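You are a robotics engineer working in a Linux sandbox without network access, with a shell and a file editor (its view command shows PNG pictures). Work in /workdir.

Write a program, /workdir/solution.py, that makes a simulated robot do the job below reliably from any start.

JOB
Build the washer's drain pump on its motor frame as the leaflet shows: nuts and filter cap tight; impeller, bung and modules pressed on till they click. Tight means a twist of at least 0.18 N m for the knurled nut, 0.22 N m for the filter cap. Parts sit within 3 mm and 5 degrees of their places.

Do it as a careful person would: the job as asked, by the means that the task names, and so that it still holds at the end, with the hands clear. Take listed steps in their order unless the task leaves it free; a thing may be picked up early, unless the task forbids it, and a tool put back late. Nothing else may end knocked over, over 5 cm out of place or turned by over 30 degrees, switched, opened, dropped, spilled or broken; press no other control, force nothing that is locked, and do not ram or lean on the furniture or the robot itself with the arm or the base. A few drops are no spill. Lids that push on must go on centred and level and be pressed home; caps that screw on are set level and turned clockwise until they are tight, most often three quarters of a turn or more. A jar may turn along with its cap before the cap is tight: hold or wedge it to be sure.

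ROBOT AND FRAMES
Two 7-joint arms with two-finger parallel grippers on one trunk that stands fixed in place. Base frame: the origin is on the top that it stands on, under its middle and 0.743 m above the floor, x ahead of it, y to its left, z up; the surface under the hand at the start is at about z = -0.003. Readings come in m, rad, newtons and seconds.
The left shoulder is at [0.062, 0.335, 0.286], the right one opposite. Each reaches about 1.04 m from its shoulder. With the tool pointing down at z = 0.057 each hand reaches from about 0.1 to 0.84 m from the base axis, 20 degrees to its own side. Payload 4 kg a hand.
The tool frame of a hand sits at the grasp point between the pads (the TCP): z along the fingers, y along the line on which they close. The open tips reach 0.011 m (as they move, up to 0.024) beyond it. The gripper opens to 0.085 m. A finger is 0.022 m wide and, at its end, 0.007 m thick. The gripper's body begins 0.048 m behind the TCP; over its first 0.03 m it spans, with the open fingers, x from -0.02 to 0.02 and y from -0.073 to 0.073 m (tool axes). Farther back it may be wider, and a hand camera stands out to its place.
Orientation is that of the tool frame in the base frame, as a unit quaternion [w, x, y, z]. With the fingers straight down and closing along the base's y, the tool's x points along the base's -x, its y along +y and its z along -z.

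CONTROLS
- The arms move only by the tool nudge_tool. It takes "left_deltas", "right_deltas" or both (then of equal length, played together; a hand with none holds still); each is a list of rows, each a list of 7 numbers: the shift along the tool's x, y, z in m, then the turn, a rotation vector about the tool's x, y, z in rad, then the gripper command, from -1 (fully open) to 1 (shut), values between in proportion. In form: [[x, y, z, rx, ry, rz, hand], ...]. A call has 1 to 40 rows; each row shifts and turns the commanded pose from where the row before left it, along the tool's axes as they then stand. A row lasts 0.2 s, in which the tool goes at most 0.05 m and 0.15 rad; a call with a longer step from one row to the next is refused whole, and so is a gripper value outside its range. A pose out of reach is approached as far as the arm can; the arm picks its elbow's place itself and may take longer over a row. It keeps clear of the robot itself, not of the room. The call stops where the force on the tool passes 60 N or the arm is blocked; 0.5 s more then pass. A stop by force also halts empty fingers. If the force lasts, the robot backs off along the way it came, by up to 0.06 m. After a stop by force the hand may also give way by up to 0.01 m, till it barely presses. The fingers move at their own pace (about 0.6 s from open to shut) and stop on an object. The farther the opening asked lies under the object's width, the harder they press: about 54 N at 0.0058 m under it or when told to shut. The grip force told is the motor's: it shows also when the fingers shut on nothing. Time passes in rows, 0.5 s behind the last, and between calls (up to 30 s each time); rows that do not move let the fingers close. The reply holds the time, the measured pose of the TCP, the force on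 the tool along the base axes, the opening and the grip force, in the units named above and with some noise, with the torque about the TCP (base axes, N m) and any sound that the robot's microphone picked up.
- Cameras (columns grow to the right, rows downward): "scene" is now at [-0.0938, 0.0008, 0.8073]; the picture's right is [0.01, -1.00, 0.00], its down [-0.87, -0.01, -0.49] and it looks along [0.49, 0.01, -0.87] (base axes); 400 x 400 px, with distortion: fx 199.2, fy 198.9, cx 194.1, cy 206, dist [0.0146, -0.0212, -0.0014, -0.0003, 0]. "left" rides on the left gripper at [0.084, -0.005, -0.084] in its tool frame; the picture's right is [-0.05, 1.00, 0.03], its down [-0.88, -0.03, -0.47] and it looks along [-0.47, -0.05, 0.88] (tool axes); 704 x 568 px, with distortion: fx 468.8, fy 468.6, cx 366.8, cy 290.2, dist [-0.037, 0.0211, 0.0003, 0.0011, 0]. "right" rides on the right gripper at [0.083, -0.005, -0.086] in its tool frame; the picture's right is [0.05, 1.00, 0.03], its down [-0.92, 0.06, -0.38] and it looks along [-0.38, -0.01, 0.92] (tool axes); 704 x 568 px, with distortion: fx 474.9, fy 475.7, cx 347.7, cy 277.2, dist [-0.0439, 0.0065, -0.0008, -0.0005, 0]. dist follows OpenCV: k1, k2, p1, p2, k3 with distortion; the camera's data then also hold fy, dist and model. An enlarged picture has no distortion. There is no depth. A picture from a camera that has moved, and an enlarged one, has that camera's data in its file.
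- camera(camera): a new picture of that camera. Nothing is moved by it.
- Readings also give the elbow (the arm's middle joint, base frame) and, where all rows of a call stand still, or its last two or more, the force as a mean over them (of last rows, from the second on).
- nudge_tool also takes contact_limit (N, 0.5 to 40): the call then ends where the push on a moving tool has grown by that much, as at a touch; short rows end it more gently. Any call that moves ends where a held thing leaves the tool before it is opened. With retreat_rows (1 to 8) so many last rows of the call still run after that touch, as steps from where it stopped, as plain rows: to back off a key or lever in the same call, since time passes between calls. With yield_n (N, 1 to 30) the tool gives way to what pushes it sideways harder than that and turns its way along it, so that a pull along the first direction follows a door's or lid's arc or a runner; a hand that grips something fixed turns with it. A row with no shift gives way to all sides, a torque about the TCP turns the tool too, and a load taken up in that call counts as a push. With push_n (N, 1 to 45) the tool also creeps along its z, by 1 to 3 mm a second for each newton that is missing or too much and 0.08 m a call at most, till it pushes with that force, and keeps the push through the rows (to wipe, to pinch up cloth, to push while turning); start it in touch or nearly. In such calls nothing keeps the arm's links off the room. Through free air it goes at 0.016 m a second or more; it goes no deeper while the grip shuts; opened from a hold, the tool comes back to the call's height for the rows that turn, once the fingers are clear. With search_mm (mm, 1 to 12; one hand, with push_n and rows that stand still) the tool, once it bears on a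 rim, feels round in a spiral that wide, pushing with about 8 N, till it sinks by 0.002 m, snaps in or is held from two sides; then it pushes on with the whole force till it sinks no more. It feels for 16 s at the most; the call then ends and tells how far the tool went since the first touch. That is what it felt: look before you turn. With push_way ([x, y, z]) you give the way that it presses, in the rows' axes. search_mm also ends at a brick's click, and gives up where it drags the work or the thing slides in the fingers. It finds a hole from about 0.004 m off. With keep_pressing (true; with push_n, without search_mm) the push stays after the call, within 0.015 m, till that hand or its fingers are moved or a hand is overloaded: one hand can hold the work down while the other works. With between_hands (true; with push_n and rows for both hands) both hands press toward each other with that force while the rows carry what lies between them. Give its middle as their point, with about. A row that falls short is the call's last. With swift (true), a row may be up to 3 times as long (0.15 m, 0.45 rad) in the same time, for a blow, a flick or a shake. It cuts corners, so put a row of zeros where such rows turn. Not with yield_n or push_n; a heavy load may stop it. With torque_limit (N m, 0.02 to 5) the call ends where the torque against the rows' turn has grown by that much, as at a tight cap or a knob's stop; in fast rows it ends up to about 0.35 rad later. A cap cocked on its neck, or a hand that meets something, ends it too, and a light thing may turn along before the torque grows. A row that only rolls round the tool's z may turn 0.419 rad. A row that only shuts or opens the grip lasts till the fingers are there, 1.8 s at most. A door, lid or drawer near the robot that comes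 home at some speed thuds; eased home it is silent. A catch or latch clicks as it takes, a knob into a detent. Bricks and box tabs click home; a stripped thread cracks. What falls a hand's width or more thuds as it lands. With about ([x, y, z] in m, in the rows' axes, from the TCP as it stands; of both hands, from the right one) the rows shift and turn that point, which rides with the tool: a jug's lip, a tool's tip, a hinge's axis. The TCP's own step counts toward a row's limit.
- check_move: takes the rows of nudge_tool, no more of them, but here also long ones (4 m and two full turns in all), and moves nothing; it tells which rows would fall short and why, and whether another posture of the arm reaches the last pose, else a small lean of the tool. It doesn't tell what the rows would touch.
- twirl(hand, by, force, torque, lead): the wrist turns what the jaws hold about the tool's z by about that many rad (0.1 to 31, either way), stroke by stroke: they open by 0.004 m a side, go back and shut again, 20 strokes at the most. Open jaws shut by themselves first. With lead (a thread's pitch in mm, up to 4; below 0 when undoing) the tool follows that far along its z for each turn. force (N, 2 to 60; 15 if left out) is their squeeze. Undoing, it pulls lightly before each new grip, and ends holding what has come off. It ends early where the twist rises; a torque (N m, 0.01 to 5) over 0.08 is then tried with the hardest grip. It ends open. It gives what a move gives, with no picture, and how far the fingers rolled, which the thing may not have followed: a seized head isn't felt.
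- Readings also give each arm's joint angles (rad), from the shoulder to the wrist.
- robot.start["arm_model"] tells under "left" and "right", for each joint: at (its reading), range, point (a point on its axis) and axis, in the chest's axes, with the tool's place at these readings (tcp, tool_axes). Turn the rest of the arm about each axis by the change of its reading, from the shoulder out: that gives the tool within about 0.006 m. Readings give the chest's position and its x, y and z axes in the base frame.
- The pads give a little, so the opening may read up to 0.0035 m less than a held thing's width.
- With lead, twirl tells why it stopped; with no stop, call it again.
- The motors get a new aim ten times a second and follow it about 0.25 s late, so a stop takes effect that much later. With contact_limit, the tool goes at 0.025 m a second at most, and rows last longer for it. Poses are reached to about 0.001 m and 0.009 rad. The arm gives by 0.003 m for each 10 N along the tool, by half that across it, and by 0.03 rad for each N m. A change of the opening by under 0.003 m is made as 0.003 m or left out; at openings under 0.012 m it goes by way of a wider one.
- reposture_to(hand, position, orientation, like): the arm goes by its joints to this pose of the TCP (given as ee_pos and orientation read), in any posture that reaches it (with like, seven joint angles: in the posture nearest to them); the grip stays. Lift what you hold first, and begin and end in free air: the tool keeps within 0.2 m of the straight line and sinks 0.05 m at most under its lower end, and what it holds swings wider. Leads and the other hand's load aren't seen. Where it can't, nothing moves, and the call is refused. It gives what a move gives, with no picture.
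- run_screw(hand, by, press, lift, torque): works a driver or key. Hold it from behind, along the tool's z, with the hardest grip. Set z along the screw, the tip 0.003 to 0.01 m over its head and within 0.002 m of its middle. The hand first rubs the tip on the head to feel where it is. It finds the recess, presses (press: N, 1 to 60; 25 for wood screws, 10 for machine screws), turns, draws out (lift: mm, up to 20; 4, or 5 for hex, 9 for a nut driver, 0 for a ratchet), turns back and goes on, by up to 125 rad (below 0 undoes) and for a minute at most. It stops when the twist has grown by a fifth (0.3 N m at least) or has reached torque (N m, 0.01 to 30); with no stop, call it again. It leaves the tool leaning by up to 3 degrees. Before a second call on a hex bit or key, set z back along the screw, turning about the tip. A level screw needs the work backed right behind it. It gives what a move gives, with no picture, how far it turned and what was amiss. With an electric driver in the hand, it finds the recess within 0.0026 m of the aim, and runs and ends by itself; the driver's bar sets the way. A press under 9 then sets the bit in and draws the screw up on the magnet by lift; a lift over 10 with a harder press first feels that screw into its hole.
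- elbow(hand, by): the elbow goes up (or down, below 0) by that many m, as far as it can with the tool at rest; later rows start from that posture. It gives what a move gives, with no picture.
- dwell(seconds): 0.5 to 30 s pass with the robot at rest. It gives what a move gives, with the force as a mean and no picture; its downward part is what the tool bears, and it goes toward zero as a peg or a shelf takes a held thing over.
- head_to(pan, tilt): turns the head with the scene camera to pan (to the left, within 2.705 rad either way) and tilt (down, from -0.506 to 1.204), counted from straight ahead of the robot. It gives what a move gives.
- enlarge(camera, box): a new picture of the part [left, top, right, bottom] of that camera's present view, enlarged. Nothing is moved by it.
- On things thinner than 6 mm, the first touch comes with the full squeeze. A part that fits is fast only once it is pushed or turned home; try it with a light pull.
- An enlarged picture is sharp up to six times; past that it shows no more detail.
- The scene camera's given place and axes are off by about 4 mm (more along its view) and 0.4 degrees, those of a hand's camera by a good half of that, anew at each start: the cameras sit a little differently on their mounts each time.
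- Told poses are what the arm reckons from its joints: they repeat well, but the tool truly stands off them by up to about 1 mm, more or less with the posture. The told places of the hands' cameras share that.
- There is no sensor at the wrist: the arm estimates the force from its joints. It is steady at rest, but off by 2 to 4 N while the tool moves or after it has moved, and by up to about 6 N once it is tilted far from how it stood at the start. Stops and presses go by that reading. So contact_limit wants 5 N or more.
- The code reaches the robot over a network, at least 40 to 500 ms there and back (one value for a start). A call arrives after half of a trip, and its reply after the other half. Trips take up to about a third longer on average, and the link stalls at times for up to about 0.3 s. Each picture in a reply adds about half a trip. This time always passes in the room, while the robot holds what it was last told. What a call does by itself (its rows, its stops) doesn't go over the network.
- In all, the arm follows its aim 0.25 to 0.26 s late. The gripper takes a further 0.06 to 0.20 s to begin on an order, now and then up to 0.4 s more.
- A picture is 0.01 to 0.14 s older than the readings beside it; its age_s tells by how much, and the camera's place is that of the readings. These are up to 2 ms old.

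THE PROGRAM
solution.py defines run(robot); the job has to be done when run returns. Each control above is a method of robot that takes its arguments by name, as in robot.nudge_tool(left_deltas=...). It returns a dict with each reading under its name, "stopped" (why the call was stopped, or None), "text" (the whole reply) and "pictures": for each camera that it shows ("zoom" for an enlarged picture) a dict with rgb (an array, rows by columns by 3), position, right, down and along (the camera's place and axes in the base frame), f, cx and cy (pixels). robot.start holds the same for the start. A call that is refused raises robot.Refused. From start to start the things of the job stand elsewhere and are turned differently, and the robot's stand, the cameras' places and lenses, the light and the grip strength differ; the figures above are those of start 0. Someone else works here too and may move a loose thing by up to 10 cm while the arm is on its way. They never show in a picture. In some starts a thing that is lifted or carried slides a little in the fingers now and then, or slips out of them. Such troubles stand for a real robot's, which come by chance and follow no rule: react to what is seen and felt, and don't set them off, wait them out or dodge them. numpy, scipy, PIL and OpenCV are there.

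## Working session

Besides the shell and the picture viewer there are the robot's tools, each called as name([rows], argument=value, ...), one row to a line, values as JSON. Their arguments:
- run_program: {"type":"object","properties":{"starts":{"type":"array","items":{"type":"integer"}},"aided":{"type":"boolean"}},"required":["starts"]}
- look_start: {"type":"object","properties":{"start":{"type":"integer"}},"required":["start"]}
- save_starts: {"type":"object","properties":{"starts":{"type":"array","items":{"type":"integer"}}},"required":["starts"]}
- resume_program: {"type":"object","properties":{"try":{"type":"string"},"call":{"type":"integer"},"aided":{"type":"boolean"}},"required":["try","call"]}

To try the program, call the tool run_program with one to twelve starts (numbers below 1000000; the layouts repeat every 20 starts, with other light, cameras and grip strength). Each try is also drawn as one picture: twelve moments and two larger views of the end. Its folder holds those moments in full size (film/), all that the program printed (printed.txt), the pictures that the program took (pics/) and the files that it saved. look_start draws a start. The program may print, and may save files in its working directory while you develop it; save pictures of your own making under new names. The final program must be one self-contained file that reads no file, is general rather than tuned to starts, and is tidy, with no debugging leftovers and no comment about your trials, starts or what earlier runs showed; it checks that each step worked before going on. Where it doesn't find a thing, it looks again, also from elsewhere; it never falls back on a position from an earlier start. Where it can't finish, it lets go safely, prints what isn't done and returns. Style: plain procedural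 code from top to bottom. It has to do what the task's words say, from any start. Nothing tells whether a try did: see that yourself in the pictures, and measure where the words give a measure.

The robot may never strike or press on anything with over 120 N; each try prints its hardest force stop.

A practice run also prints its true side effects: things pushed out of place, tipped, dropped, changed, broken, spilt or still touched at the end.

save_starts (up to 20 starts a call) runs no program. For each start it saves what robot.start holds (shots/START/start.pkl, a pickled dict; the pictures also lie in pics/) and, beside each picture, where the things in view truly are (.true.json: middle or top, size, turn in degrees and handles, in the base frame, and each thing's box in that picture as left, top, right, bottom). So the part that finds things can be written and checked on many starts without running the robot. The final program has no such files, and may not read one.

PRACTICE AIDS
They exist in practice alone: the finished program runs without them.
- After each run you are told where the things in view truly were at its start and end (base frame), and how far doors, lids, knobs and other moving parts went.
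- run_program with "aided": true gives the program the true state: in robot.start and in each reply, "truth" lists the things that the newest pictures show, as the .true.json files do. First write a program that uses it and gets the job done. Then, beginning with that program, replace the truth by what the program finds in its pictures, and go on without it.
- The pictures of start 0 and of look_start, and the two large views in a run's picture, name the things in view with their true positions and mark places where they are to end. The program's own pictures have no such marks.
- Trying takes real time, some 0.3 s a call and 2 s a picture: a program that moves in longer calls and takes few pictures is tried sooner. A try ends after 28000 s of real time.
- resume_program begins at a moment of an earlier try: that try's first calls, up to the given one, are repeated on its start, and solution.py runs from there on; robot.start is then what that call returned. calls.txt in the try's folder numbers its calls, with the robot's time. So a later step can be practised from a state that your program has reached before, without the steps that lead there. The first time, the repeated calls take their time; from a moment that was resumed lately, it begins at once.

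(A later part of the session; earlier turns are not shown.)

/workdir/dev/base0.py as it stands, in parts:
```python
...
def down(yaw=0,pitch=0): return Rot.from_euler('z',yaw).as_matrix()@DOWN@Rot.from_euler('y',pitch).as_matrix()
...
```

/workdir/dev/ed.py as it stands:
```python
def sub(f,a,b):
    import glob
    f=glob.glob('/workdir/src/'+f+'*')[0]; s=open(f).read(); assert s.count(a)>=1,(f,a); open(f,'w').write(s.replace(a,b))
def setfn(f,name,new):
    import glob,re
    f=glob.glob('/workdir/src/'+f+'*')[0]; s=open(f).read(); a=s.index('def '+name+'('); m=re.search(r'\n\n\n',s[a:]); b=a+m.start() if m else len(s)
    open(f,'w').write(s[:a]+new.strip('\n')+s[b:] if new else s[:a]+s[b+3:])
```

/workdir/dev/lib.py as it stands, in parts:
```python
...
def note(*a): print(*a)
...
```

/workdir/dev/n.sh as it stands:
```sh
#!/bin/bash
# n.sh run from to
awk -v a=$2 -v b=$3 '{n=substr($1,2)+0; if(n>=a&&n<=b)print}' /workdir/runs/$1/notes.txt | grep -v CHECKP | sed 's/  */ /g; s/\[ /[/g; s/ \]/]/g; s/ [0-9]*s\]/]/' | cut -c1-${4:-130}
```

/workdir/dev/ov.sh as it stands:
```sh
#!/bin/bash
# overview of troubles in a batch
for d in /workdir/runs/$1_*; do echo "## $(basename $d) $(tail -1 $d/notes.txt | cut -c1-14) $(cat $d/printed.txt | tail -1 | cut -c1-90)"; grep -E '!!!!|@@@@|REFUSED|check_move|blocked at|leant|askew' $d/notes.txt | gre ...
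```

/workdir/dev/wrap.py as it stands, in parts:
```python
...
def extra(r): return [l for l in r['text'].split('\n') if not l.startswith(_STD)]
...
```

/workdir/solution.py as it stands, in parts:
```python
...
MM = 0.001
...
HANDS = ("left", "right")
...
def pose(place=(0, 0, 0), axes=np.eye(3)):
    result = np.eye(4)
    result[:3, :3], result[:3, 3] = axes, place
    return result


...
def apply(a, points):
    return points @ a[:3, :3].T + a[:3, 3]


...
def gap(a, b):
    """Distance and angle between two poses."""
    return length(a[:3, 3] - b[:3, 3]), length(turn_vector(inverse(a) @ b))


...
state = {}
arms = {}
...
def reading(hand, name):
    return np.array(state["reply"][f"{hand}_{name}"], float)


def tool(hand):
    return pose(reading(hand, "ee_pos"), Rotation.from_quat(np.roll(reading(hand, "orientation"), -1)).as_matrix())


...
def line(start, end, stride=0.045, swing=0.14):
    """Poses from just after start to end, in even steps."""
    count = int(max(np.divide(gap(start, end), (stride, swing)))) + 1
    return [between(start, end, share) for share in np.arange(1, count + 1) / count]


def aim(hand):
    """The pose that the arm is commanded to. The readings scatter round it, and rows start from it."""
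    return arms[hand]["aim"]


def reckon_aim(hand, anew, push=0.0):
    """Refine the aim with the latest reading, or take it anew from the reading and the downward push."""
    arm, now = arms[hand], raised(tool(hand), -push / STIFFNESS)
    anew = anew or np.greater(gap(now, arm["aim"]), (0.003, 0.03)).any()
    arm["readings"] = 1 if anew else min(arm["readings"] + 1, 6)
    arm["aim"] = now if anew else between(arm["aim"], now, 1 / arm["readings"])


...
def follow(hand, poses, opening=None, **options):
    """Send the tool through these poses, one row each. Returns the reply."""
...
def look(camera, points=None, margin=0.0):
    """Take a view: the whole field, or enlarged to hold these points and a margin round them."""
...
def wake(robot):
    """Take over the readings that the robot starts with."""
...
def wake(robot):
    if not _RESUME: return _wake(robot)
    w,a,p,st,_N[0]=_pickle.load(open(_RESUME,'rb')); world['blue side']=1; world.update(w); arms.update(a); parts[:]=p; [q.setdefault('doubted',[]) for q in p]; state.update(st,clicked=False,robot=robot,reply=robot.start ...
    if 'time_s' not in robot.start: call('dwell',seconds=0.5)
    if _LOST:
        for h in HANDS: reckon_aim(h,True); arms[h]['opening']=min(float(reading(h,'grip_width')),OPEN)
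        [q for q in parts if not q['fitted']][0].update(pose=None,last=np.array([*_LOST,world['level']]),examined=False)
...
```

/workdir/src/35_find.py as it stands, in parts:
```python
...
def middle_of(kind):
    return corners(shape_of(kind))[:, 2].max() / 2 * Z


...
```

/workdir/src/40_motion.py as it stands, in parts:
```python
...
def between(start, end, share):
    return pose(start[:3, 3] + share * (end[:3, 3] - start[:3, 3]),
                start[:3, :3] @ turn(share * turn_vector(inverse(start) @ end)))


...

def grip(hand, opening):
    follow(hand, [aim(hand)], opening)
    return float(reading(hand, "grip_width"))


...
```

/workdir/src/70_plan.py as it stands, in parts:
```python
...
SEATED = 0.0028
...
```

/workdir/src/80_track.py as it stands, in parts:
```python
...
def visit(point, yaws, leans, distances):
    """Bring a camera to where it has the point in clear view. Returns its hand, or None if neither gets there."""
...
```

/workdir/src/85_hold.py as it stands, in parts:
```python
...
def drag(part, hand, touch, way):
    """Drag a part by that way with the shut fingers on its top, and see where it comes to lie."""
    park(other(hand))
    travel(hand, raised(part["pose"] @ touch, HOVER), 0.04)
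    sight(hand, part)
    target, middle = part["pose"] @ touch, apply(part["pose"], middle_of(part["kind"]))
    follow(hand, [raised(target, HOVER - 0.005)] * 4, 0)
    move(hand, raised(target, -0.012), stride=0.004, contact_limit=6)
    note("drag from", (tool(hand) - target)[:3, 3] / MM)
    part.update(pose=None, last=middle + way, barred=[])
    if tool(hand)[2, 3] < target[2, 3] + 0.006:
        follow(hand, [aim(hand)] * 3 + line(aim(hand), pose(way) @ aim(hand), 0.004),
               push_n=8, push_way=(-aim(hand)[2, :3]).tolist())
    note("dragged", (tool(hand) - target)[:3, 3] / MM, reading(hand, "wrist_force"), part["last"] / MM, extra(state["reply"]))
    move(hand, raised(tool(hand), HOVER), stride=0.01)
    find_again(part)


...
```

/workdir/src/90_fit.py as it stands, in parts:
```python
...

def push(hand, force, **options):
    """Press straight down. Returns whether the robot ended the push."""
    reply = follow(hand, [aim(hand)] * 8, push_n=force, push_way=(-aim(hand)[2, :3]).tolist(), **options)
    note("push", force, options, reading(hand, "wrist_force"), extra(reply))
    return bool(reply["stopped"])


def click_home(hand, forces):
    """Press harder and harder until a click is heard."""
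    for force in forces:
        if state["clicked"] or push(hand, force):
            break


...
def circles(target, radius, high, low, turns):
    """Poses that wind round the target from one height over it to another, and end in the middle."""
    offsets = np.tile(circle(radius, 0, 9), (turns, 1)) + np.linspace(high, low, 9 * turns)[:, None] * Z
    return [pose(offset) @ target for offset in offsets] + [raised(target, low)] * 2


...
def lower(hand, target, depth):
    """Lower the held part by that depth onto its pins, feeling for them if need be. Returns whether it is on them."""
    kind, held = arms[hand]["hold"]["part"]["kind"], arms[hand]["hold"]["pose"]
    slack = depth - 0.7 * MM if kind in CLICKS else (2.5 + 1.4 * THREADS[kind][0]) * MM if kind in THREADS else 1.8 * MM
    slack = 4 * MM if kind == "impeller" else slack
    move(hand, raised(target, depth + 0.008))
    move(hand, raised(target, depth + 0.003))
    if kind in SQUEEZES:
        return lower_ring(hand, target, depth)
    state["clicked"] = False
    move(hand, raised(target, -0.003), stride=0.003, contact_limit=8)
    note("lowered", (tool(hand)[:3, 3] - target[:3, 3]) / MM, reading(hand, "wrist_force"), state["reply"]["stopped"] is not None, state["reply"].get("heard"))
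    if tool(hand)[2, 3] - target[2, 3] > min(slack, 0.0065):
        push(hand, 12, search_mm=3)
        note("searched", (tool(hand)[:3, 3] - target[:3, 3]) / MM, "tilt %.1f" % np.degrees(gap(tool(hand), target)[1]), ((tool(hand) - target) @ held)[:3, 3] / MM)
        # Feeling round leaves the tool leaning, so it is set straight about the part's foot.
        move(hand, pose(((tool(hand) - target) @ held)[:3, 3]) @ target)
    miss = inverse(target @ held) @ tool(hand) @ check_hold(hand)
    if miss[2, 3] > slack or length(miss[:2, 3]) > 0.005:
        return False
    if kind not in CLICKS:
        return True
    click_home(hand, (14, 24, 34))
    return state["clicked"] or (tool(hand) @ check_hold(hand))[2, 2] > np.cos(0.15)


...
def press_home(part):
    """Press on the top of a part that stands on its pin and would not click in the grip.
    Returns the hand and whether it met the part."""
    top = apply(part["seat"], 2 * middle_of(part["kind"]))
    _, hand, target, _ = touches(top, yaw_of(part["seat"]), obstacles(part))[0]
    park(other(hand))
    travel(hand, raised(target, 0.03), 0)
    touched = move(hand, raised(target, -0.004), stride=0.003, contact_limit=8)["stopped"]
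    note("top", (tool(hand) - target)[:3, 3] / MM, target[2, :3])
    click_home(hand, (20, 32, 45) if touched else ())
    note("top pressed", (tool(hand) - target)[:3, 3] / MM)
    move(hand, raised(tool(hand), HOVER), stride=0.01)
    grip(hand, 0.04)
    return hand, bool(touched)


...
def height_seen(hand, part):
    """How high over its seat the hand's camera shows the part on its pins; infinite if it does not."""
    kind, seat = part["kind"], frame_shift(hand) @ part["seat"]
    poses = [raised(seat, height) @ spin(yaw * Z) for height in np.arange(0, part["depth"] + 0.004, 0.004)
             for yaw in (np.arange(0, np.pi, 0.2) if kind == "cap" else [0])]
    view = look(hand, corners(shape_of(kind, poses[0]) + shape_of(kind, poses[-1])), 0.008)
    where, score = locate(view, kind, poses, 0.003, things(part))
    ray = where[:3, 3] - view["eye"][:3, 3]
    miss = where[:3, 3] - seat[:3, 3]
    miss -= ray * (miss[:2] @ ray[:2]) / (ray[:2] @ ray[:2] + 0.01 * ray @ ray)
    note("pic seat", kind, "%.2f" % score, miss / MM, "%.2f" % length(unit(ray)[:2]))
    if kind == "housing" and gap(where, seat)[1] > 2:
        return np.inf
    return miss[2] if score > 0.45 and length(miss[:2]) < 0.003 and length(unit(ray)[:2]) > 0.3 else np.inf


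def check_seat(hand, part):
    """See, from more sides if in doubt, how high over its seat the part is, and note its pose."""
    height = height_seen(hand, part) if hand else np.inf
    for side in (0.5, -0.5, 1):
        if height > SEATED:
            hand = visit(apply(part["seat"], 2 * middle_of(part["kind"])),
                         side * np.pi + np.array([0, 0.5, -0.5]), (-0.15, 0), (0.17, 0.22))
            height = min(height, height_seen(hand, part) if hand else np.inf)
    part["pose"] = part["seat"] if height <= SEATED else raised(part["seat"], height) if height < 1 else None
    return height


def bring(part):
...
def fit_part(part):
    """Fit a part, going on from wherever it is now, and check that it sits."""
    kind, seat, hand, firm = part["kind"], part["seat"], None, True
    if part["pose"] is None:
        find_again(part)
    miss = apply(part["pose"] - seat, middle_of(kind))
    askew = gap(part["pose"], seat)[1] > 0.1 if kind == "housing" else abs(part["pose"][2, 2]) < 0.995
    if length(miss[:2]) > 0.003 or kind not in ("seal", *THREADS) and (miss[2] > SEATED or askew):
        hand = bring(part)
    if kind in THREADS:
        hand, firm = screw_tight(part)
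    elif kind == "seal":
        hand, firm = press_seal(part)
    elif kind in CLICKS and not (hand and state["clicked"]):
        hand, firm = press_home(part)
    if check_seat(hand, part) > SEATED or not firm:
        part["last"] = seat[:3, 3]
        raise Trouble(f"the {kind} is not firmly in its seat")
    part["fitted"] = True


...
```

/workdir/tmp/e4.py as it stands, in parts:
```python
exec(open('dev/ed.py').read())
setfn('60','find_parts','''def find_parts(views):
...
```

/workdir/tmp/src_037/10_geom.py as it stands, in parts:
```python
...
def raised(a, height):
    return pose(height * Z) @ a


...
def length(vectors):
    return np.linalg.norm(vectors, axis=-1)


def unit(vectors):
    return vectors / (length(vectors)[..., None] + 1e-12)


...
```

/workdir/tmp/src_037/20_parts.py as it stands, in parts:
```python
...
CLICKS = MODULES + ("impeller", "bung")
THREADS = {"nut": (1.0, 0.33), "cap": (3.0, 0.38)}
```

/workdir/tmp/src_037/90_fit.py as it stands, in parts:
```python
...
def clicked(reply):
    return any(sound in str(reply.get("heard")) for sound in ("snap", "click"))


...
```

run_program(starts=[64,65,66,76,67,68,70,71])

```text
start 64: the program ran to its end; ended at 4001 s after 1705 calls; force stops 0; side effects: none; picture: runs/038_start64/film.png
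truly, at the start (base frame, m): magnet rotor middle [0.278, 0.111, 0.029], turned -164.0 degrees; copper coil middle [0.368, 0.128, 0.012], turned 176.0 degrees; copper coil middle [0.318, -0.187, 0.012], turned 154.0 degrees; bearing plate middle [0.272, 0.349, 0.008], turned 67.0 degrees; shaft seal middle [0.494, 0.302, 0.004], turned -51.0 degrees; housing gasket middle [0.186, 0.326, 0.002]; pump housing middle [0.415, -0.089, 0.028], turned 164.0 degrees; rubber buffer middle [0.34, 0.277, 0.003], turned -111.0 degrees; rubber buffer middle [0.298, -0.325, 0.003], turned 126.0 degrees; lint filter middle [0.422, 0.227, 0.02], turned -55.0 degrees; impeller middle [0.422, 0.311, 0.005], turned 168.0 degrees; knurled nut middle [0.156, -0.263, 0.006], turned 55.0 degrees; filter cap middle [0.459, -0.298, 0.018], turned 150.0 degrees; cut-out module middle [0.347, 0.071, 0.006], turned -180.0 degrees; capacitor module middle [0.315, 0.142, 0.006], turned -1.0 degrees; leaflet middle [0.663, 0.065, 0.125], turned -91.0 degrees
truly, at the end (base frame, m): magnet rotor middle [0.472, 0.089, 0.051], turned -157.0 degrees; copper coil middle [0.469, 0.061, 0.034], turned 174.0 degrees; bearing plate middle [0.472, 0.089, 0.061], turned 84.0 degrees; shaft seal middle [0.472, 0.089, 0.064], turned -69.0 degrees; housing gasket middle [0.472, 0.088, 0.062]; pump housing middle [0.472, 0.089, 0.096], turned -96.0 degrees; rubber buffer middle [0.465, 0.026, 0.076], turned -121.0 degrees; lint filter middle [0.473, 0.09, 0.115], turned -73.0 degrees; impeller middle [0.472, 0.089, 0.079], turned 174.0 degrees; filter cap middle [0.473, 0.089, 0.133], turned 31.0 degrees; cut-out module middle [0.424, 0.133, 0.035], turned 83.0 degrees; capacitor module middle [0.416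, 0.057, 0.03], turned 84.0 degrees; drain hose pack middle [0.424, 0.605, 0.028], turned -38.0 degrees; drive belt pack middle [0.332, -0.438, 0.028], turned -84.0 degrees
Gave up, as the cut-out is not where it was. Not fitted: cut-out, bung

start 65: the program ran to its end; ended at 3212 s after 1395 calls; force stops 0; side effects: none; picture: runs/038_start65/film.png
truly, at the start (base frame, m): magnet rotor middle [0.304, -0.404, 0.024], turned -23.0 degrees; copper coil middle [0.336, -0.073, 0.006], turned -33.0 degrees; copper coil middle [0.229, -0.514, 0.006], turned -146.0 degrees; bearing plate middle [0.591, 0.231, 0.011], turned -17.0 degrees; shaft seal middle [0.27, -0.25, -0.002], turned -156.0 degrees; housing gasket middle [0.135, -0.06, -0.004]; pump housing middle [0.443, -0.368, 0.023], turned -90.0 degrees; rubber buffer middle [0.277, 0.06, -0.003], turned -124.0 degrees; rubber buffer middle [0.325, -0.281, -0.003], turned 166.0 degrees; lint filter middle [0.441, 0.037, 0.015], turned 160.0 degrees; impeller middle [0.515, 0.07, 0.0], turned 121.0 degrees; knurled nut middle [0.241, -0.415, 0.0], turned -75.0 degrees; knurled nut middle [0.207, -0.189, 0.0], turned -160.0 degrees; filter cap middle [0.32, -0.162, 0.013], turned -124.0 degrees; drain bung middle [0.538, -0.099, 0.002], turned 2.0 degrees; cut-out module middle [0.236, -0.1, 0.0], turned -20.0 degrees
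truly, at the end (base frame, m): copper coil middle [0.465, -0.137, 0.03], turned -93.0 degrees; bearing plate middle [0.466, -0.108, 0.057], turned 87.0 degrees; pump housing middle [0.466, -0.108, 0.092], turned -93.0 degrees; rubber buffer middle [0.47, -0.045, 0.072], turned 163.0 degrees; lint filter middle [0.467, -0.108, 0.112], turned 149.0 degrees; impeller middle [0.466, -0.108, 0.075], turned 87.0 degrees; filter cap middle [0.466, -0.108, 0.13], turned 5.0 degrees; drain bung middle [0.538, -0.099, 0.002], turned 2.0 degrees; cut-out module middle [0.415, -0.067, 0.03], turned 87.0 degrees; capacitor module middle [0.411, -0.144, 0.025], turned 87.0 degrees; drive belt pack middle [0.34, -0.634, 0.024], turned -86.0 degrees; drain hose pack middle [0.356, 0.43, 0.024], turned -107.0 degrees; inlet valve pack middle [0.576, -0.66, 0.073], turned -158.0 degrees; wall bracket pack middle [0.398, 0.852, 0.024], turned -94.0 degrees
Gave up, as the cut-out lies where neither hand gets at it. Not fitted: cut-out, bung

start 66: the program ran to its end; ended at 1682 s after 777 calls; force stops 0; side effects: none; picture: runs/038_start66/film.png
truly, at the start (base frame, m): magnet rotor middle [0.419, 0.307, 0.028], turned -91.0 degrees; copper coil middle [0.56, -0.021, 0.011], turned 114.0 degrees; copper coil middle [0.268, 0.148, 0.011], turned -18.0 degrees; bearing plate middle [0.336, 0.395, 0.007], turned -25.0 degrees; shaft seal middle [0.514, -0.189, 0.003], turned -1.0 degrees; housing gasket middle [0.258, -0.009, 0.001]; pump housing middle [0.609, -0.368, 0.027], turned 86.0 degrees; rubber buffer middle [0.262, -0.129, 0.002], turned 82.0 degrees; lint filter middle [0.404, -0.256, 0.019], turned 97.0 degrees; impeller middle [0.394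, -0.159, 0.004], turned 90.0 degrees; knurled nut middle [0.31, -0.11, 0.005], turned 35.0 degrees; knurled nut middle [0.338, -0.054, 0.005], turned 137.0 degrees; filter cap middle [0.262, -0.329, 0.017], turned -170.0 degrees; cut-out module middle [0.404, 0.139, 0.005], turned 132.0 degrees; capacitor module middle [0.464, -0.395, 0.005], turned -109.0 degrees; ribbed rest middle [0.505, 0.304, 0.003], turned -86.0 degrees
truly, at the end (base frame, m): magnet rotor middle [0.482, -0.007, 0.05], turned -177.0 degrees; copper coil middle [0.48, -0.036, 0.033], turned 86.0 degrees; copper coil middle [0.483, 0.02, 0.033], turned -3.0 degrees; bearing plate middle [0.482, -0.008, 0.06], turned 86.0 degrees; housing gasket middle [0.482, -0.008, 0.061]; pump housing middle [0.482, -0.007, 0.094], turned -94.0 degrees; knurled nut middle [0.478, -0.069, 0.086], turned -12.0 degrees; knurled nut middle [0.486, 0.055, 0.086], turned 82.0 degrees; filter cap middle [0.482, -0.007, 0.132], turned -95.0 degrees; drain bung middle [0.44, -0.004, 0.093], turned -105.0 degrees; cut-out module middle [0.433, 0.034, 0.029], turned 86.0 degrees; drive belt pack middle [0.314, -0.521, 0.027], turned -86.0 degrees; drain hose pack middle [0.4, 0.544, 0.027], turned -92.0 degrees; inlet valve pack middle [0.585, -0.561, 0.039], turned -91.0 degrees

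start 76: the program ran to its end; ended at 1832 s after 737 calls; force stops 0; side effects: none; picture: runs/038_start76/film.png
truly, at the start (base frame, m): magnet rotor middle [0.314, 0.534, 0.024], turned -131.0 degrees; copper coil middle [0.106, 0.009, 0.007], turned 49.0 degrees; copper coil middle [0.274, 0.5, 0.007], turned -130.0 degrees; bearing plate middle [0.584, 0.428, 0.003], turned 120.0 degrees; shaft seal middle [0.381, -0.167, -0.002], turned -98.0 degrees; housing gasket middle [0.341, 0.372, -0.004]; pump housing middle [0.455, -0.04, 0.023], turned -80.0 degrees; rubber buffer middle [0.461, 0.551, -0.003], turned 92.0 degrees; rubber buffer middle [0.284, 0.255, -0.003], turned -120.0 degrees; lint filter middle [0.475, -0.223, 0.015], turned -92.0 degrees; impeller middle [0.339, 0.251, 0.0], turned 152.0 degrees; knurled nut middle [0.271, 0.083, 0.0], turned 112.0 degrees; knurled nut middle [0.407, -0.294, 0.0], turned -100.0 degrees; filter cap middle [0.318, 0.158, 0.013], turned -102.0 degrees; drain bung middle [0.293, -0.125, 0.002], turned 42.0 degrees; cut-out module middle [0.246, 0.181, 0.0], turned -112.0 degrees
truly, at the end (base frame, m): magnet rotor middle [0.44, 0.148, 0.047], turned 103.0 degrees; copper coil middle [0.443, 0.177, 0.03], turned 85.0 degrees; bearing plate middle [0.441, 0.149, 0.057], turned 85.0 degrees; housing gasket middle [0.439, 0.147, 0.058]; pump housing middle [0.441, 0.149, 0.093], turned -95.0 degrees; rubber buffer middle [0.446, 0.212, 0.073], turned 147.0 degrees; rubber buffer middle [0.435, 0.085, 0.073], turned -140.0 degrees; impeller middle [0.44, 0.148, 0.075], turned 174.0 degrees; knurled nut middle [0.446, 0.212, 0.084], turned 99.0 degrees; knurled nut middle [0.434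, 0.085, 0.084], turned 106.0 degrees; filter cap middle [0.441, 0.149, 0.131], turned 112.0 degrees; drain bung middle [0.398, 0.153, 0.091], turned 171.0 degrees; cut-out module middle [0.391, 0.192, 0.025], turned 84.0 degrees; capacitor module middle [0.383, 0.115, 0.025], turned 84.0 degrees; drive belt pack middle [0.258, -0.351, 0.093], turned -135.0 degrees; drain hose pack middle [0.372, 0.702, 0.024], turned -93.0 degrees

start 67: the program ran to its end; ended at 2799 s after 1135 calls; force stops 0; side effects: none; picture: runs/038_start67/film.png
truly, at the start (base frame, m): 
truly, at the end (base frame, m): magnet rotor middle [0.493, -0.015, 0.048], turned 24.0 degrees; copper coil middle [0.496, -0.043, 0.031], turned -84.0 degrees; bearing plate middle [0.493, -0.016, 0.057], turned 97.0 degrees; shaft seal middle [0.493, -0.015, 0.06], turned 176.0 degrees; pump housing middle [0.493, -0.015, 0.091], turned -83.0 degrees; rubber buffer middle [0.486, 0.045, 0.072], turned -17.0 degrees; rubber buffer middle [0.501, -0.076, 0.072], turned -49.0 degrees; impeller middle [0.493, -0.015, 0.075], turned -83.0 degrees; knurled nut middle [0.486, 0.046, 0.083], turned 29.0 degrees; filter cap middle [0.494, -0.015, 0.128], turned 114.0 degrees; drain bung middle [0.327, -0.344, 0.004], turned -28.0 degrees; cut-out module middle [0.573, -0.082, 0.002], turned -58.0 degrees; capacitor module middle [0.446, -0.059, 0.032], turned 97.0 degrees; drive belt pack middle [0.428, -0.56, 0.101], turned -65.0 degrees; drain hose pack middle [0.316, 0.495, 0.025], turned -69.0 degrees
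Gave up, as the capacitor lies where neither hand gets at it. Not fitted: capacitor, cut-out, bung

start 68: the program ran to its end; ended at 1868 s after 870 calls; force stops 0; side effects: none; picture: runs/038_start68/film.png
truly, at the start (base frame, m): magnet rotor middle [0.446, 0.127, 0.024], turned 25.0 degrees; copper coil middle [0.429, -0.217, 0.007], turned -11.0 degrees; copper coil middle [0.304, -0.229, 0.007], turned -56.0 degrees; bearing plate middle [0.485, 0.287, 0.014], turned 29.0 degrees; shaft seal middle [0.411, -0.496, -0.001], turned -164.0 degrees; housing gasket middle [0.275, 0.013, -0.003]; pump housing middle [0.489, -0.388, 0.023], turned -162.0 degrees; lint filter middle [0.292, -0.353, 0.015], turned -56.0 degrees; impeller middle [0.297, -0.51, 0.0], turned -114.0 degrees; knurled nut middle [0.3, -0.074, 0.0], turned 60.0 degrees; knurled nut middle [0.375, -0.154, 0.0], turned -62.0 degrees; filter cap middle [0.379, 0.014, 0.014], turned 30.0 degrees; cut-out module middle [0.368, -0.393, 0.0], turned 82.0 degrees; capacitor module middle [0.573, -0.151, 0.0], turned 174.0 degrees; leaflet middle [0.703, -0.089, 0.124], turned -84.0 degrees; ribbed rest middle [0.484, 0.25, -0.001], turned -70.0 degrees
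truly, at the end (base frame, m): magnet rotor middle [0.492, -0.087, 0.047], turned -23.0 degrees; copper coil middle [0.49, -0.058, 0.03], turned 6.0 degrees; bearing plate middle [0.493, -0.086, 0.057], turned 96.0 degrees; housing gasket middle [0.491, -0.086, 0.058]; pump housing middle [0.493, -0.087, 0.093], turned -84.0 degrees; knurled nut middle [0.486, -0.023, 0.084], turned 122.0 degrees; knurled nut middle [0.499, -0.15, 0.084], turned -4.0 degrees; filter cap middle [0.493, -0.087, 0.131], turned -154.0 degrees; drain bung middle [0.45, -0.092, 0.096], turned -17.0 degrees; cut-out module middle [0.436, -0.053, 0.025], turned 96.0 degrees; capacitor module middle [0.443, -0.13, 0.027], turned 96.0 degrees; drive belt pack middle [0.434, -0.612, 0.023], turned -71.0 degrees; drain hose pack middle [0.332, 0.414, 0.023], turned -76.0 degrees; wall bracket pack middle [0.276, 0.851, 0.023], turned -85.0 degrees

start 70: the program ran to its end; ended at 3222 s after 1435 calls; force stops 0; side effects: none; picture: runs/038_start70/film.png
truly, at the start (base frame, m): magnet rotor middle [0.387, 0.141, 0.028], turned -27.0 degrees; copper coil middle [0.553, 0.187, 0.011], turned -104.0 degrees; copper coil middle [0.348, 0.017, 0.011], turned 52.0 degrees; bearing plate middle [0.228, 0.22, 0.012], turned 129.0 degrees; shaft seal middle [0.442, 0.201, 0.002], turned 28.0 degrees; housing gasket middle [0.324, 0.083, 0.0]; pump housing middle [0.565, -0.196, 0.027], turned -79.0 degrees; rubber buffer middle [0.325, -0.161, 0.001], turned 106.0 degrees; rubber buffer middle [0.243, 0.256, 0.001], turned 159.0 degrees; lint filter middle [0.484, -0.318, 0.019], turned -92.0 degrees; knurled nut middle [0.405, -0.107, 0.004], turned 169.0 degrees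; knurled nut middle [0.379, -0.226, 0.004], turned 114.0 degrees; filter cap middle [0.553, -0.316, 0.017], turned -110.0 degrees; drain bung middle [0.414, -0.15, 0.006], turned 58.0 degrees; cut-out module middle [0.225, -0.125, 0.004], turned -29.0 degrees; capacitor module middle [0.417, -0.187, 0.004], turned 84.0 degrees
truly, at the end (base frame, m): magnet rotor middle [0.502, 0.024, 0.052], turned -80.0 degrees; copper coil middle [0.499, 0.054, 0.034], turned 97.0 degrees; copper coil middle [0.506, -0.004, 0.034], turned 6.0 degrees; bearing plate middle [0.502, 0.025, 0.062], turned 96.0 degrees; shaft seal middle [0.502, 0.024, 0.065], turned 15.0 degrees; housing gasket middle [0.503, 0.024, 0.063]; pump housing middle [0.502, 0.025, 0.098], turned -83.0 degrees; rubber buffer middle [0.51, -0.04, 0.078], turned 115.0 degrees; rubber buffer middle [0.495, 0.09, 0.078], turned 51.0 degrees; lint filter middle [0.503, 0.025, 0.118], turned -57.0 degrees; knurled nut middle [0.509, -0.04, 0.09], turned 167.0 degrees; knurled nut middle [0.494, 0.089, 0.09], turned 128.0 degrees; filter cap middle [0.503, 0.025, 0.137], turned -79.0 degrees; drain bung middle [0.414, -0.15, 0.006], turned 58.0 degrees; cut-out module middle [0.225, -0.125, 0.004], turned -29.0 degrees; capacitor module middle [0.453, -0.021, 0.033], turned -84.0 degrees
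Gave up, as the capacitor is not where it was. Not fitted: capacitor, cut-out, bung

start 71: the program ran to its end; ended at 1876 s after 905 calls; force stops 0; side effects: none; picture: runs/038_start71/film.png
truly, at the start (base frame, m): magnet rotor middle [0.444, -0.009, 0.029], turned -173.0 degrees; copper coil middle [0.306, 0.369, 0.011], turned 153.0 degrees; copper coil middle [0.347, -0.105, 0.011], turned -177.0 degrees; bearing plate middle [0.245, 0.198, 0.008], turned 166.0 degrees; shaft seal middle [0.495, -0.227, 0.003], turned 43.0 degrees; housing gasket middle [0.212, 0.45, 0.001]; pump housing middle [0.542, -0.063, 0.028], turned 21.0 degrees; rubber buffer middle [0.453, -0.151, 0.002], turned -92.0 degrees; rubber buffer middle [0.291, -0.062, 0.002], turned -80.0 degrees; lint filter middle [0.189, 0.08, 0.02], turned -84.0 degrees; impeller middle [0.325, 0.054, 0.005], turned -168.0 degrees; knurled nut middle [0.511, -0.284, 0.005], turned 130.0 degrees; knurled nut middle [0.542, 0.04, 0.005], turned -175.0 degrees; filter cap middle [0.606, -0.183, 0.018], turned 55.0 degrees; drain bung middle [0.257, 0.269, 0.007], turned -151.0 degrees; cut-out module middle [0.465, 0.357, 0.005], turned -54.0 degrees
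truly, at the end (base frame, m): magnet rotor middle [0.452, 0.14, 0.052], turned -150.0 degrees; copper coil middle [0.455, 0.111, 0.035], turned -83.0 degrees; bearing plate middle [0.452, 0.14, 0.063], turned 96.0 degrees; housing gasket middle [0.451, 0.139, 0.064]; pump housing middle [0.452, 0.141, 0.098], turned -83.0 degrees; lint filter middle [0.452, 0.141, 0.118], turned -30.0 degrees; impeller middle [0.452, 0.14, 0.081], turned -83.0 degrees; knurled nut middle [0.444, 0.204, 0.09], turned 164.0 degrees; filter cap middle [0.452, 0.141, 0.137], turned 71.0 degrees; drain bung middle [0.409, 0.136, 0.101], turned 52.0 degrees; cut-out module middle [0.394, 0.173, 0.034], turned 97.0 degrees; capacitor module middle [0.403, 0.095, 0.03], turned 96.0 degrees; drain hose pack middle [0.257, 0.658, 0.027], turned -86.0 degrees; drive belt pack middle [0.363, -0.394, 0.027], turned -78.0 degrees; door seal pack middle [0.52, 0.638, 0.044], turned -85.0 degrees; ribbed rest middle [0.486, 0.442, 0.004], turned -108.0 degrees
```

```bash
cd /workdir && for s in 64 68 71; do echo "# $s"; dev/n.sh 038_start$s 0 9999 110 | grep -E -A9 "^\S+ top \[" | grep -E "top|push|seat" | head -26; done
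```

```text
# 64
[325] top [-0.39 0.27 1.46] [0. 0. -1.]
[326] push 20 {} [-2.7 2.8 19.5] ['heard: snap']
[326] top pressed [0.11 -0.33 -0.24]
[330] pic seat impeller 0.97 [-0.25 -0.3 -0.18] 0.38
[678] top [0.41 -0.09 4.24] [0.72 0. -0.7]
[679] push 20 {} [-0.3 1.1 19.9] []
[680] push 32 {} [-5.2 2.2 32.4] ['heard: snap']
[680] top pressed [0.71 -0.29 -0.36]
[684] pic seat capacitor 0.80 [-0.96 -1.47 0.58] 0.07
[690] pic seat capacitor 0.95 [-0.15 -0. 0.39] 0.48
[739] top [0.24 0.24 4.67] [-0.48 0. -0.88]
[740] push 20 {} [-2.2 -3.6 20.2] []
[741] push 32 {} [-4.9 -6.4 33.6] []
[742] push 45 {} [-6.8 -9.8 46.2] []
[742] top pressed [1.64 3.04 3.07]
[746] pic seat cut-out 0.97 [-0.24 -0.09 3.91] 0.64
[752] pic seat cut-out 0.90 [-0.54 0.05 3.31] 0.32
[1228] top [0.34 1.24 4.37] [-0.48 0. -0.88]
[1229] push 20 {} [-3.7 -4. 20.7] []
[1230] push 32 {} [-5.1 -7.3 31.9] []
[1231] push 45 {} [-8.1 -11.4 44.8] []
[1231] top pressed [2.14 3.54 3.07]
[1235] pic seat cut-out 0.99 [0.18 0.07 4.02] 0.64
[1241] pic seat cut-out 0.80 [-0.38 -0.05 4.66] 0.32
[1593] top [-0.06 0.64 4.67] [-0.48 0. -0.88]
[1594] push 20 {} [-4.1 -5. 19.3] []
# 68
[289] top [-0.05 0.33 1.08] [0. 0. -1.]
[290] push 20 {} [-5.7 -1.6 19.7] ['heard: snap']
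[290] top pressed [0.95 1.03 -0.52]
[294] pic seat impeller 0.96 [-0.03 0.05 -0.36] 0.41
[655] top [0.79 -0.4 4.73] [-0.48 0. -0.88]
[656] push 20 {} [-0.1 2.1 19.5] []
[657] push 32 {} [-2.7 -0.7 31.5] []
[658] push 45 {} [-6.1 -2.4 44.9] []
[658] top pressed [3.29 2. 3.13]
[662] pic seat capacitor 0.79 [-0.25 0.1 4.2] 0.62
[668] pic seat capacitor 0.63 [-1.45 -0.16 4.35] 0.43
[719] top [2.09 -0.9 4.73] [-0.48 0. -0.88]
[720] push 20 {} [2. 1. 19.9] []
[721] push 32 {} [0.8 -0.7 32.] []
[722] push 45 {} [-2.9 -2.8 45.3] []
[722] top pressed [4.49 0.8 2.93]
[726] pic seat capacitor 0.76 [-0.2 0.13 2.38] 0.61
[813] top [0.72 0.01 4.53] [-0.48 0. -0.88]
[814] push 20 {} [-1.8 -2.7 19.7] ['heard: snap']
[814] top pressed [1.02 0.01 -0.37]
[818] pic seat cut-out 0.79 [-0.03 0.06 0.75] 0.62
[853] top [0.89 -0.12 5.5] [0. 0. -1.]
[854] push 20 {} [-4.6 3.9 20.] []
[855] push 32 {} [-6.6 5.9 31.9] []
[856] push 45 {} [-10.4 10. 44.6] []
[856] top pressed [0.99 -2.52 3.9]
# 71
[366] top [-0.25 0.36 0.56] [0. 0. -1.]
[367] push 20 {} [-4.9 2. 21.1] ['heard: snap']
[367] top pressed [0.25 0.06 -0.94]
[371] pic seat impeller 0.85 [-0.08 -0.54 -0.18] 0.38
[777] top [0.43 -0.64 4.7] [-0.48 0. -0.88]
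[778] push 20 {} [-1.5 0. 19.2] []
[779] push 32 {} [-5.5 3.4 31.2] ['heard: snap']
[779] top pressed [0.63 -0.84 -1.1]
[783] pic seat capacitor 0.58 [-0.29 -0.02 -1.99] 0.58
[832] top [0.49 -0.4 5.3] [-0.48 0. -0.88]
[833] push 20 {} [-0.9 -4.3 19.] []
[834] push 32 {} [-3.5 -7. 32.4] []
[835] push 45 {} [-6.2 -11.2 44.1] []
[835] top pressed [-0.11 2.6 3.9]
[839] pic seat cut-out 0.52 [0.53 0.33 3.49] 0.65
[847] pic seat cut-out 0.70 [0.39 0.06 6.15] 0.25
[885] top [0.08 0.6 5.55] [0. 0. -1.]
[886] push 20 {} [-1. -4.9 20.8] []
[887] push 32 {} [-3.4 -8.3 31.7] []
[888] push 45 {} [-6. -11.4 45.5] []
[888] top pressed [0.18 2.7 3.85]
[892] pic seat bung 0.54 [-0.42 1.44 4.42] 0.45
[899] pic seat bung 0.77 [0.71 -0.02 6.43] 0.39
```

```bash
cd /workdir && dev/n.sh 038_start68 857 900 | grep seat; dev/n.sh 038_start71 836 910 | grep seat; cat > dev/x_push.py <<'E'
def run(robot):
    wake(robot); hand=min(HANDS,key=lambda h:reading(h,'ee_pos')[2]); reckon_aim(hand,True); arms[hand]['opening']=0
    t0=tool(hand); f0=reading(hand,'wrist_force'); print(hand,f0)
    def show(tag,r): print(tag,(tool(hand)-t0)[:3,3]/MM,'%.1f'%np.degrees(gap(tool(hand),t0)[1]),reading(hand,'wrist_force'),r.get('heard'),r['stopped'])
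    for force in (14,20,20,26,26,32,32,38,45,45):
        side=(reading(hand,'wrist_force')-f0)*[1,1,0]
        if MODE=='null': r=follow(hand,line(aim(hand),pose(side*0.2*MM)@aim(hand),0.0005)+[pose(side*0.2*MM)@aim(hand)]*6,push_n=force,push_way=(-aim(hand)[2,:3]).tolist())
        else: r=follow(hand,[aim(hand)]*8,push_n=force,yield_n=2,push_way=(-aim(hand)[2,:3]).tolist())
        show(force,r)
        if state['clicked']: break
E
./mk 99 038_start64/ck15.pkl; cat dev/x_push.py >> solution.py; echo "MODE='null'" >> solution.py; sed -n '739,741p' runs/038_start64/calls.txt | cut -c1-150
```

```text
[860] pic seat bung 0.61 [0.15 -1.65 5.35] 0.41
[868] pic seat bung 0.95 [1.01 0.07 1.81] 0.43
[839] pic seat cut-out 0.52 [0.53 0.33 3.49] 0.65
[847] pic seat cut-out 0.70 [0.39 0.06 6.15] 0.25
[853] pic seat cut-out 0.78 [1.02 0.14 2.66] 0.38
[892] pic seat bung 0.54 [-0.42 1.44 4.42] 0.45
[899] pic seat bung 0.77 [0.71 -0.02 6.43] 0.39
[903] pic seat bung 0.94 [0.99 0.19 1.76] 0.38
739 1726.3 s nudge_tool
740 1728.5 s nudge_tool
741 1730.7 s nudge_tool
```

resume_program(try="038_start64", call=739)

```text
start 64: the program ran to its end; ended at 1748 s after 10 calls; force stops 0; side effects: dp cutout is still touched; picture: runs/039_start64/film.png
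truly, at the start (base frame, m): magnet rotor middle [0.278, 0.111, 0.029], turned -164.0 degrees; copper coil middle [0.368, 0.128, 0.012], turned 176.0 degrees; copper coil middle [0.318, -0.187, 0.012], turned 154.0 degrees; bearing plate middle [0.272, 0.349, 0.008], turned 67.0 degrees; shaft seal middle [0.494, 0.302, 0.004], turned -51.0 degrees; housing gasket middle [0.186, 0.326, 0.002]; pump housing middle [0.415, -0.089, 0.028], turned 164.0 degrees; rubber buffer middle [0.34, 0.277, 0.003], turned -111.0 degrees; rubber buffer middle [0.298, -0.325, 0.003], turned 126.0 degrees; lint filter middle [0.422, 0.227, 0.02], turned -55.0 degrees; impeller middle [0.422, 0.311, 0.005], turned 168.0 degrees; knurled nut middle [0.156, -0.263, 0.006], turned 55.0 degrees; filter cap middle [0.459, -0.298, 0.018], turned 150.0 degrees; cut-out module middle [0.347, 0.071, 0.006], turned -180.0 degrees; capacitor module middle [0.315, 0.142, 0.006], turned -1.0 degrees; leaflet middle [0.663, 0.065, 0.125], turned -91.0 degrees
truly, at the end (base frame, m): magnet rotor middle [0.472, 0.089, 0.051], turned -157.0 degrees; copper coil middle [0.469, 0.061, 0.034], turned 174.0 degrees; copper coil middle [0.475, 0.118, 0.034], turned 84.0 degrees; bearing plate middle [0.472, 0.089, 0.061], turned 84.0 degrees; shaft seal middle [0.472, 0.089, 0.064], turned -69.0 degrees; housing gasket middle [0.472, 0.088, 0.062]; pump housing middle [0.472, 0.089, 0.096], turned -96.0 degrees; rubber buffer middle [0.465, 0.026, 0.076], turned -121.0 degrees; rubber buffer middle [0.479, 0.152, 0.076], turned 95.0 degrees; lint filter middle [0.473, 0.09, 0.115], turned -73.0 degrees; impeller middle [0.472, 0.089, 0.079], turned 174.0 degrees; knurled nut middle [0.465, 0.027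, 0.088], turned -60.0 degrees; knurled nut middle [0.478, 0.151, 0.088], turned -28.0 degrees; filter cap middle [0.473, 0.089, 0.133], turned 31.0 degrees; cut-out module middle [0.424, 0.133, 0.033], turned 84.0 degrees; capacitor module middle [0.416, 0.057, 0.03], turned 84.0 degrees
right [-0.8 -1.9  3. ]
14 [ 0.7  1.2 -0.3] 0.2 [-2.  -3.3 13.6] None None
20 [ 0.3  1.9 -0.8] 0.4 [-2.4 -2.9 19.9] None None
20 [ 0.3  1.9 -0.8] 0.4 [-2.5 -2.6 19.8] None None
26 [ 0.   2.1 -1.2] 0.5 [-2.4 -3.5 24.7] None None
26 [-0.1  2.1 -1.3] 0.6 [-2.6 -3.9 26.3] None None
32 [-0.1  2.4 -1.5] 0.8 [-3.8 -4.3 31.9] None None
32 [-0.2  2.4 -1.5] 0.9 [-2.4 -4.1 32.1] None None
38 [-0.2  2.3 -1.7] 0.9 [-3.8 -4.8 38. ] None None
45 [-0.4  2.2 -2.2] 1.1 [-4.8 -7.  45.8] None None
45 [-0.4  2.1 -2.3] 1.3 [-4.1 -5.3 44.9] None None
```

```bash
cd /workdir && cat > dev/x_push.py <<'E'
def run(robot):
    wake(robot); hand=min(HANDS,key=lambda h:reading(h,'ee_pos')[2]); reckon_aim(hand,True); arms[hand]['opening']=0
    t0=tool(hand); f0=reading(hand,'wrist_force'); print(hand,f0)
    def show(tag,r): print(tag,(tool(hand)-t0)[:3,3]/MM,'%.1f'%np.degrees(gap(tool(hand),t0)[1]),reading(hand,'wrist_force'),r.get('heard'),r['stopped'])
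    look(hand,apply(t0,0.03*Z)[None],0.03)
    for force in (8,12,16,20,24,28,32,36,40,45,45):
        side=((reading(hand,'wrist_force')-f0)*0.15*MM-(tool(hand)-t0)[:3,3])*[1,1,0]
        r=follow(hand,[pose(side)@aim(hand)]*6,push_n=force,push_way=(-aim(hand)[2,:3]).tolist())
        show(force,r)
        if state['clicked']: break
    look(hand,apply(t0,0.03*Z)[None],0.03)
E
./mk 99 038_start64/ck15.pkl; cat dev/x_push.py >> solution.py
```

```text
(no output)
```

resume_program(try="038_start64", call=739)

```text
start 64: the program ran to its end; ended at 1736 s after 7 calls; force stops 0; side effects: dp cutout is still touched; picture: runs/040_start64/film.png
truly, at the start (base frame, m): magnet rotor middle [0.278, 0.111, 0.029], turned -164.0 degrees; copper coil middle [0.368, 0.128, 0.012], turned 176.0 degrees; copper coil middle [0.318, -0.187, 0.012], turned 154.0 degrees; bearing plate middle [0.272, 0.349, 0.008], turned 67.0 degrees; shaft seal middle [0.494, 0.302, 0.004], turned -51.0 degrees; housing gasket middle [0.186, 0.326, 0.002]; pump housing middle [0.415, -0.089, 0.028], turned 164.0 degrees; rubber buffer middle [0.34, 0.277, 0.003], turned -111.0 degrees; rubber buffer middle [0.298, -0.325, 0.003], turned 126.0 degrees; lint filter middle [0.422, 0.227, 0.02], turned -55.0 degrees; impeller middle [0.422, 0.311, 0.005], turned 168.0 degrees; knurled nut middle [0.156, -0.263, 0.006], turned 55.0 degrees; filter cap middle [0.459, -0.298, 0.018], turned 150.0 degrees; cut-out module middle [0.347, 0.071, 0.006], turned -180.0 degrees; capacitor module middle [0.315, 0.142, 0.006], turned -1.0 degrees; leaflet middle [0.663, 0.065, 0.125], turned -91.0 degrees
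truly, at the end (base frame, m): 
right [-0.8 -1.9  3. ]
8 [0.7 0.4 0. ] 0.1 [-2.2 -3.4  8.7] None None
12 [-0.2  0.2 -0.1] 0.3 [-1.3 -2.7 11.8] None None
16 [-0.2  0.9 -0.5] 0.4 [-1.9 -1.7 15.9] None None
20 [ 0.4  0.4 -1. ] 0.4 [-2.7 -2.6 19.8] None None
24 [-0.4 -0.3 -5.2] 0.5 [-5.1 -4.9 22.9] snap None
```

```bash
cd /workdir && cat > tmp/e5.py <<'E'
exec(open('dev/ed.py').read())
setfn('90','push','''def push(hand, poses, force, **options):
    """Follow the poses while pressing straight down. Returns whether the robot ended the push."""
    reply = follow(hand, poses, push_n=force, push_way=(-aim(hand)[2, :3]).tolist(), **options)
    note("push", force, options, reading(hand, "wrist_force"), tool(hand)[:3, 3] / MM, extra(reply))
    return bool(reply["stopped"])
''')
setfn('90','click_home','''def click_home(hand, place, hardest):
    """Press harder and harder until a click is heard. The loaded arm would drift sideways
    and wedge the part, so the tool is steered back over its place at each step."""
    unloaded = reading(hand, "wrist_force")
    for force in range(9, hardest + 1, 4):
        back = place - tool(hand)[:3, 3] + 0.15 * MM * (reading(hand, "wrist_force") - unloaded)
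        if state["clicked"] or push(hand, [pose(back * [1, 1, 0]) @ aim(hand)] * 6, force):
            break
''')
sub('90','push(hand, 12, search_mm=3)','push(hand, [aim(hand)] * 8, 12, search_mm=3)')
sub('90','click_home(hand, (14, 24, 34))','click_home(hand, between(tool(hand), target, 0.5)[:3, 3], 37)')
sub('90','''    click_home(hand, (20, 32, 45) if touched else ())
''','''    if touched:
        click_home(hand, tool(hand)[:3, 3], 45)
    if touched and not state["clicked"]:
        push(hand, circles(aim(hand), MM, 0, 0, 2), 45)
''')
sub('90','return hand, bool(touched)','return hand, state["clicked"]')
sub('90','Returns the hand and whether it met the part.','Returns the hand and whether it clicked.')
sub('90','not (hand and state["clicked"])','not state["clicked"]')
sub('90','kind not in ("seal", *THREADS) and','kind not in ("seal", *THREADS, *CLICKS) and')
setfn('90','check_seat','''def check_seat(hand, part):
    """See, from more sides if in doubt, how high over its seat the part is, and note its pose."""
    heights = height_seen(hand, part) if hand else []
    for side in (0.5, -0.5, 1):
        if np.median(heights or np.inf) > SEATED:
            hand = visit(apply(part["seat"], 2 * middle_of(part["kind"])),
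                         side * np.pi + np.array([0, 0.5, -0.5]), (-0.15, 0), (0.17, 0.22))
            heights += height_seen(hand, part) if hand else []
    height = np.median(heights or np.inf)
    part["pose"] = part["seat"] if height <= SEATED else raised(part["seat"], height) if heights else None
    return height
''')
sub('90','''    if kind == "housing" and gap(where, seat)[1] > 2:
        return np.inf
    return miss[2] if score > 0.45 and length(miss[:2]) < 0.003 and length(unit(ray)[:2]) > 0.3 else np.inf''','''    turned = kind == "housing" and gap(where, seat)[1] > 2
    return [miss[2]] if score > 0.45 and not turned and length(miss[:2]) < 0.003 and length(unit(ray)[:2]) > 0.3 else []''')
sub('90','shows the part on its pins; infinite if it does not.','shows the part on its pins, in a list that is empty if it does not.')
s=open('src/90_fit.py').read(); a=s.index('def push('); b=s.index('def click_home('); f=s[a:b]; open('src/90_fit.py','w').write(s[:a]+s[b:])
sub('40','def grip(',f+'def grip(')
sub('85','''        follow(hand, [aim(hand)] * 3 + line(aim(hand), pose(way) @ aim(hand), 0.004),
               push_n=8, push_way=(-aim(hand)[2, :3]).tolist())''','''        push(hand, [aim(hand)] * 3 + line(aim(hand), pose(way) @ aim(hand), 0.004), 8)''')
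E
python tmp/e5.py; ./mk; dev/ov.sh 038 34; dev/n.sh 038_start65 790 1000 120 | grep -v -E "kept|frame|push" | head -24
```

```text
## 038_start64 [1703 3996s] ! Gave up, as the cut-out is not where it was. Not fitted: cut-out, bung
[614] ! capacitor does not go on [766] ! cut-out is not firmly in i [975] ! cut-out lies where neither [1169] ! cut-out has turned in the [1255] ! cut-out is not firmly in  [1391] ! cut-out is not where it w [1474] ! cut-out was not found [1502] ! cut-out is not where it w [1620] ! cut-out is not firmly in  [1661] ! cut-out lies where neithe [1703] ! cut-out is not where it w 
## 038_start65 [1393 3206s] ! Gave up, as the cut-out lies where neither hand gets at it. Not fitted: cut-out, bung
[227] ! coil does not go on [832] ! cut-out is not firmly in i [939] ! cut-out was not found [967] ! cut-out lies where neither [1117] ! cut-out was not found [1143] ! cut-out lies where neithe [1199] ! cut-out was not found [1225] ! cut-out lies where neithe [1281] ! cut-out was not found [1393] ! cut-out lies where neithe 
## 038_start66 [774 1674s] pi 
[239] ! gasket is not firmly in it 
## 038_start67 [1133 2791s] ! Gave up, as the capacitor lies where neither hand gets at it. Not fitted: capacitor, cut-o
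[380] ! buffer slipped [682] ! capacitor is not firmly in [761] ! capacitor was not found [817] blocked at [0.64 -1.68 30.26 [818] ! fingers met something on t [825] ! capacitor is not where it  [882] ! capacitor lies where neith [970] ! capacitor was not found [1103] ! capacitor is not where it [1133] ! capacitor lies where neit 
## 038_start68 [868 1861s] pi 
[680] ! capacitor is not firmly in 
## 038_start70 [1432 3215s] ! Gave up, as the capacitor is not where it was. Not fitted: capacitor, cut-out, bung
[290] ! impeller is not firmly in  [794] ! capacitor is not firmly in [842] REFUSED nudge_tool row 1 ste [842] ! nudge_tool was refused: ro [892] ! right hand did not get to  [979] ! capacitor is not firmly in [1027] REFUSED nudge_tool row 1 st [1027] ! nudge_tool was refused: r [1033] REFUSED nudge_tool row 1 st [1033] ! nudge_tool was refused: r [1125] ! capacitor is not firmly i [1353] ! capacitor is not where it 
## 038_start71 [903 1869s] pi 
[135] ! coil slipped [543] ! filter is not between the  [579] ! filter slipped 
## 038_start76 [733 1821s] pi 

[793] lowered [-0.72 0.33 5.76] [4.3 -2.4 1.5] True None
[796] end [-0.82 0.33 5.26]
[807] top [0.19 0.79 5.43] [-0.48 0. -0.88]
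[810] top pressed [1.69 3.39 3.23]
[814] pic seat cut-out 0.71 [-0.01 -0.08 3.32] 0.63
[820] pic seat cut-out 0.80 [-1.02 0.1 4.42] 0.40
[826] pic seat cut-out 0.80 [-0.55 -0.11 4.19] 0.41
[832] pic seat cut-out 0.95 [-0.03 -0.16 5.33] 0.40
[832] !!!! TROUBLE the cut-out is not firmly in its seat
[832] == plan drag cut-out right 0.17 [-32.34 13.39 0.] [0.24 -0.42 -0.88]
[837] sight cut-out right 0.70 [0.03 -1.13 0.] [0.01 -0.01 0.3]
[839] drag from [0.67 0.49 1.45]
[840] dragged [-32.13 13.79 -12.45] [1.1 -1.1 0.4] [382.99 -54.18 27.36] []
[850] seems cut-out [414.88 -66.22 28.81] 0.86 up 1.0
[863] pic examined cut-out 3 [('0.54', 'up 0.50', '6'), ('0.53', 'up 0.90', '4')]
[863] seems cut-out [413.8 -58.09 28.49] 0.58 up 0.4
[863] seems cut-out [415.4 -52.72 4.8] 0.35 up 1.0
[877] pic examined cut-out 3 [('0.44', 'up 0.72', '2'), ('0.40', 'up -0.75', '-3')]
[887] seems cut-out [412.59 -59.23 17.14] 0.79 up 1.0
[887] seems cut-out [412.73 -53.88 -0.5] 0.20 up -0.0
[925] seems cut-out [407.46 -66.97 4.6] 0.43 up 1.0
[939] pic examined cut-out 3 [('0.58', 'up -0.68', '4'), ('0.49', 'up 0.68', '5')]
[939] seems cut-out [404.16 -65.26 2.87] 0.38 up 0.0
[939] seems cut-out [589.82 -227.6 18.15] 0.22 up 1.0
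```

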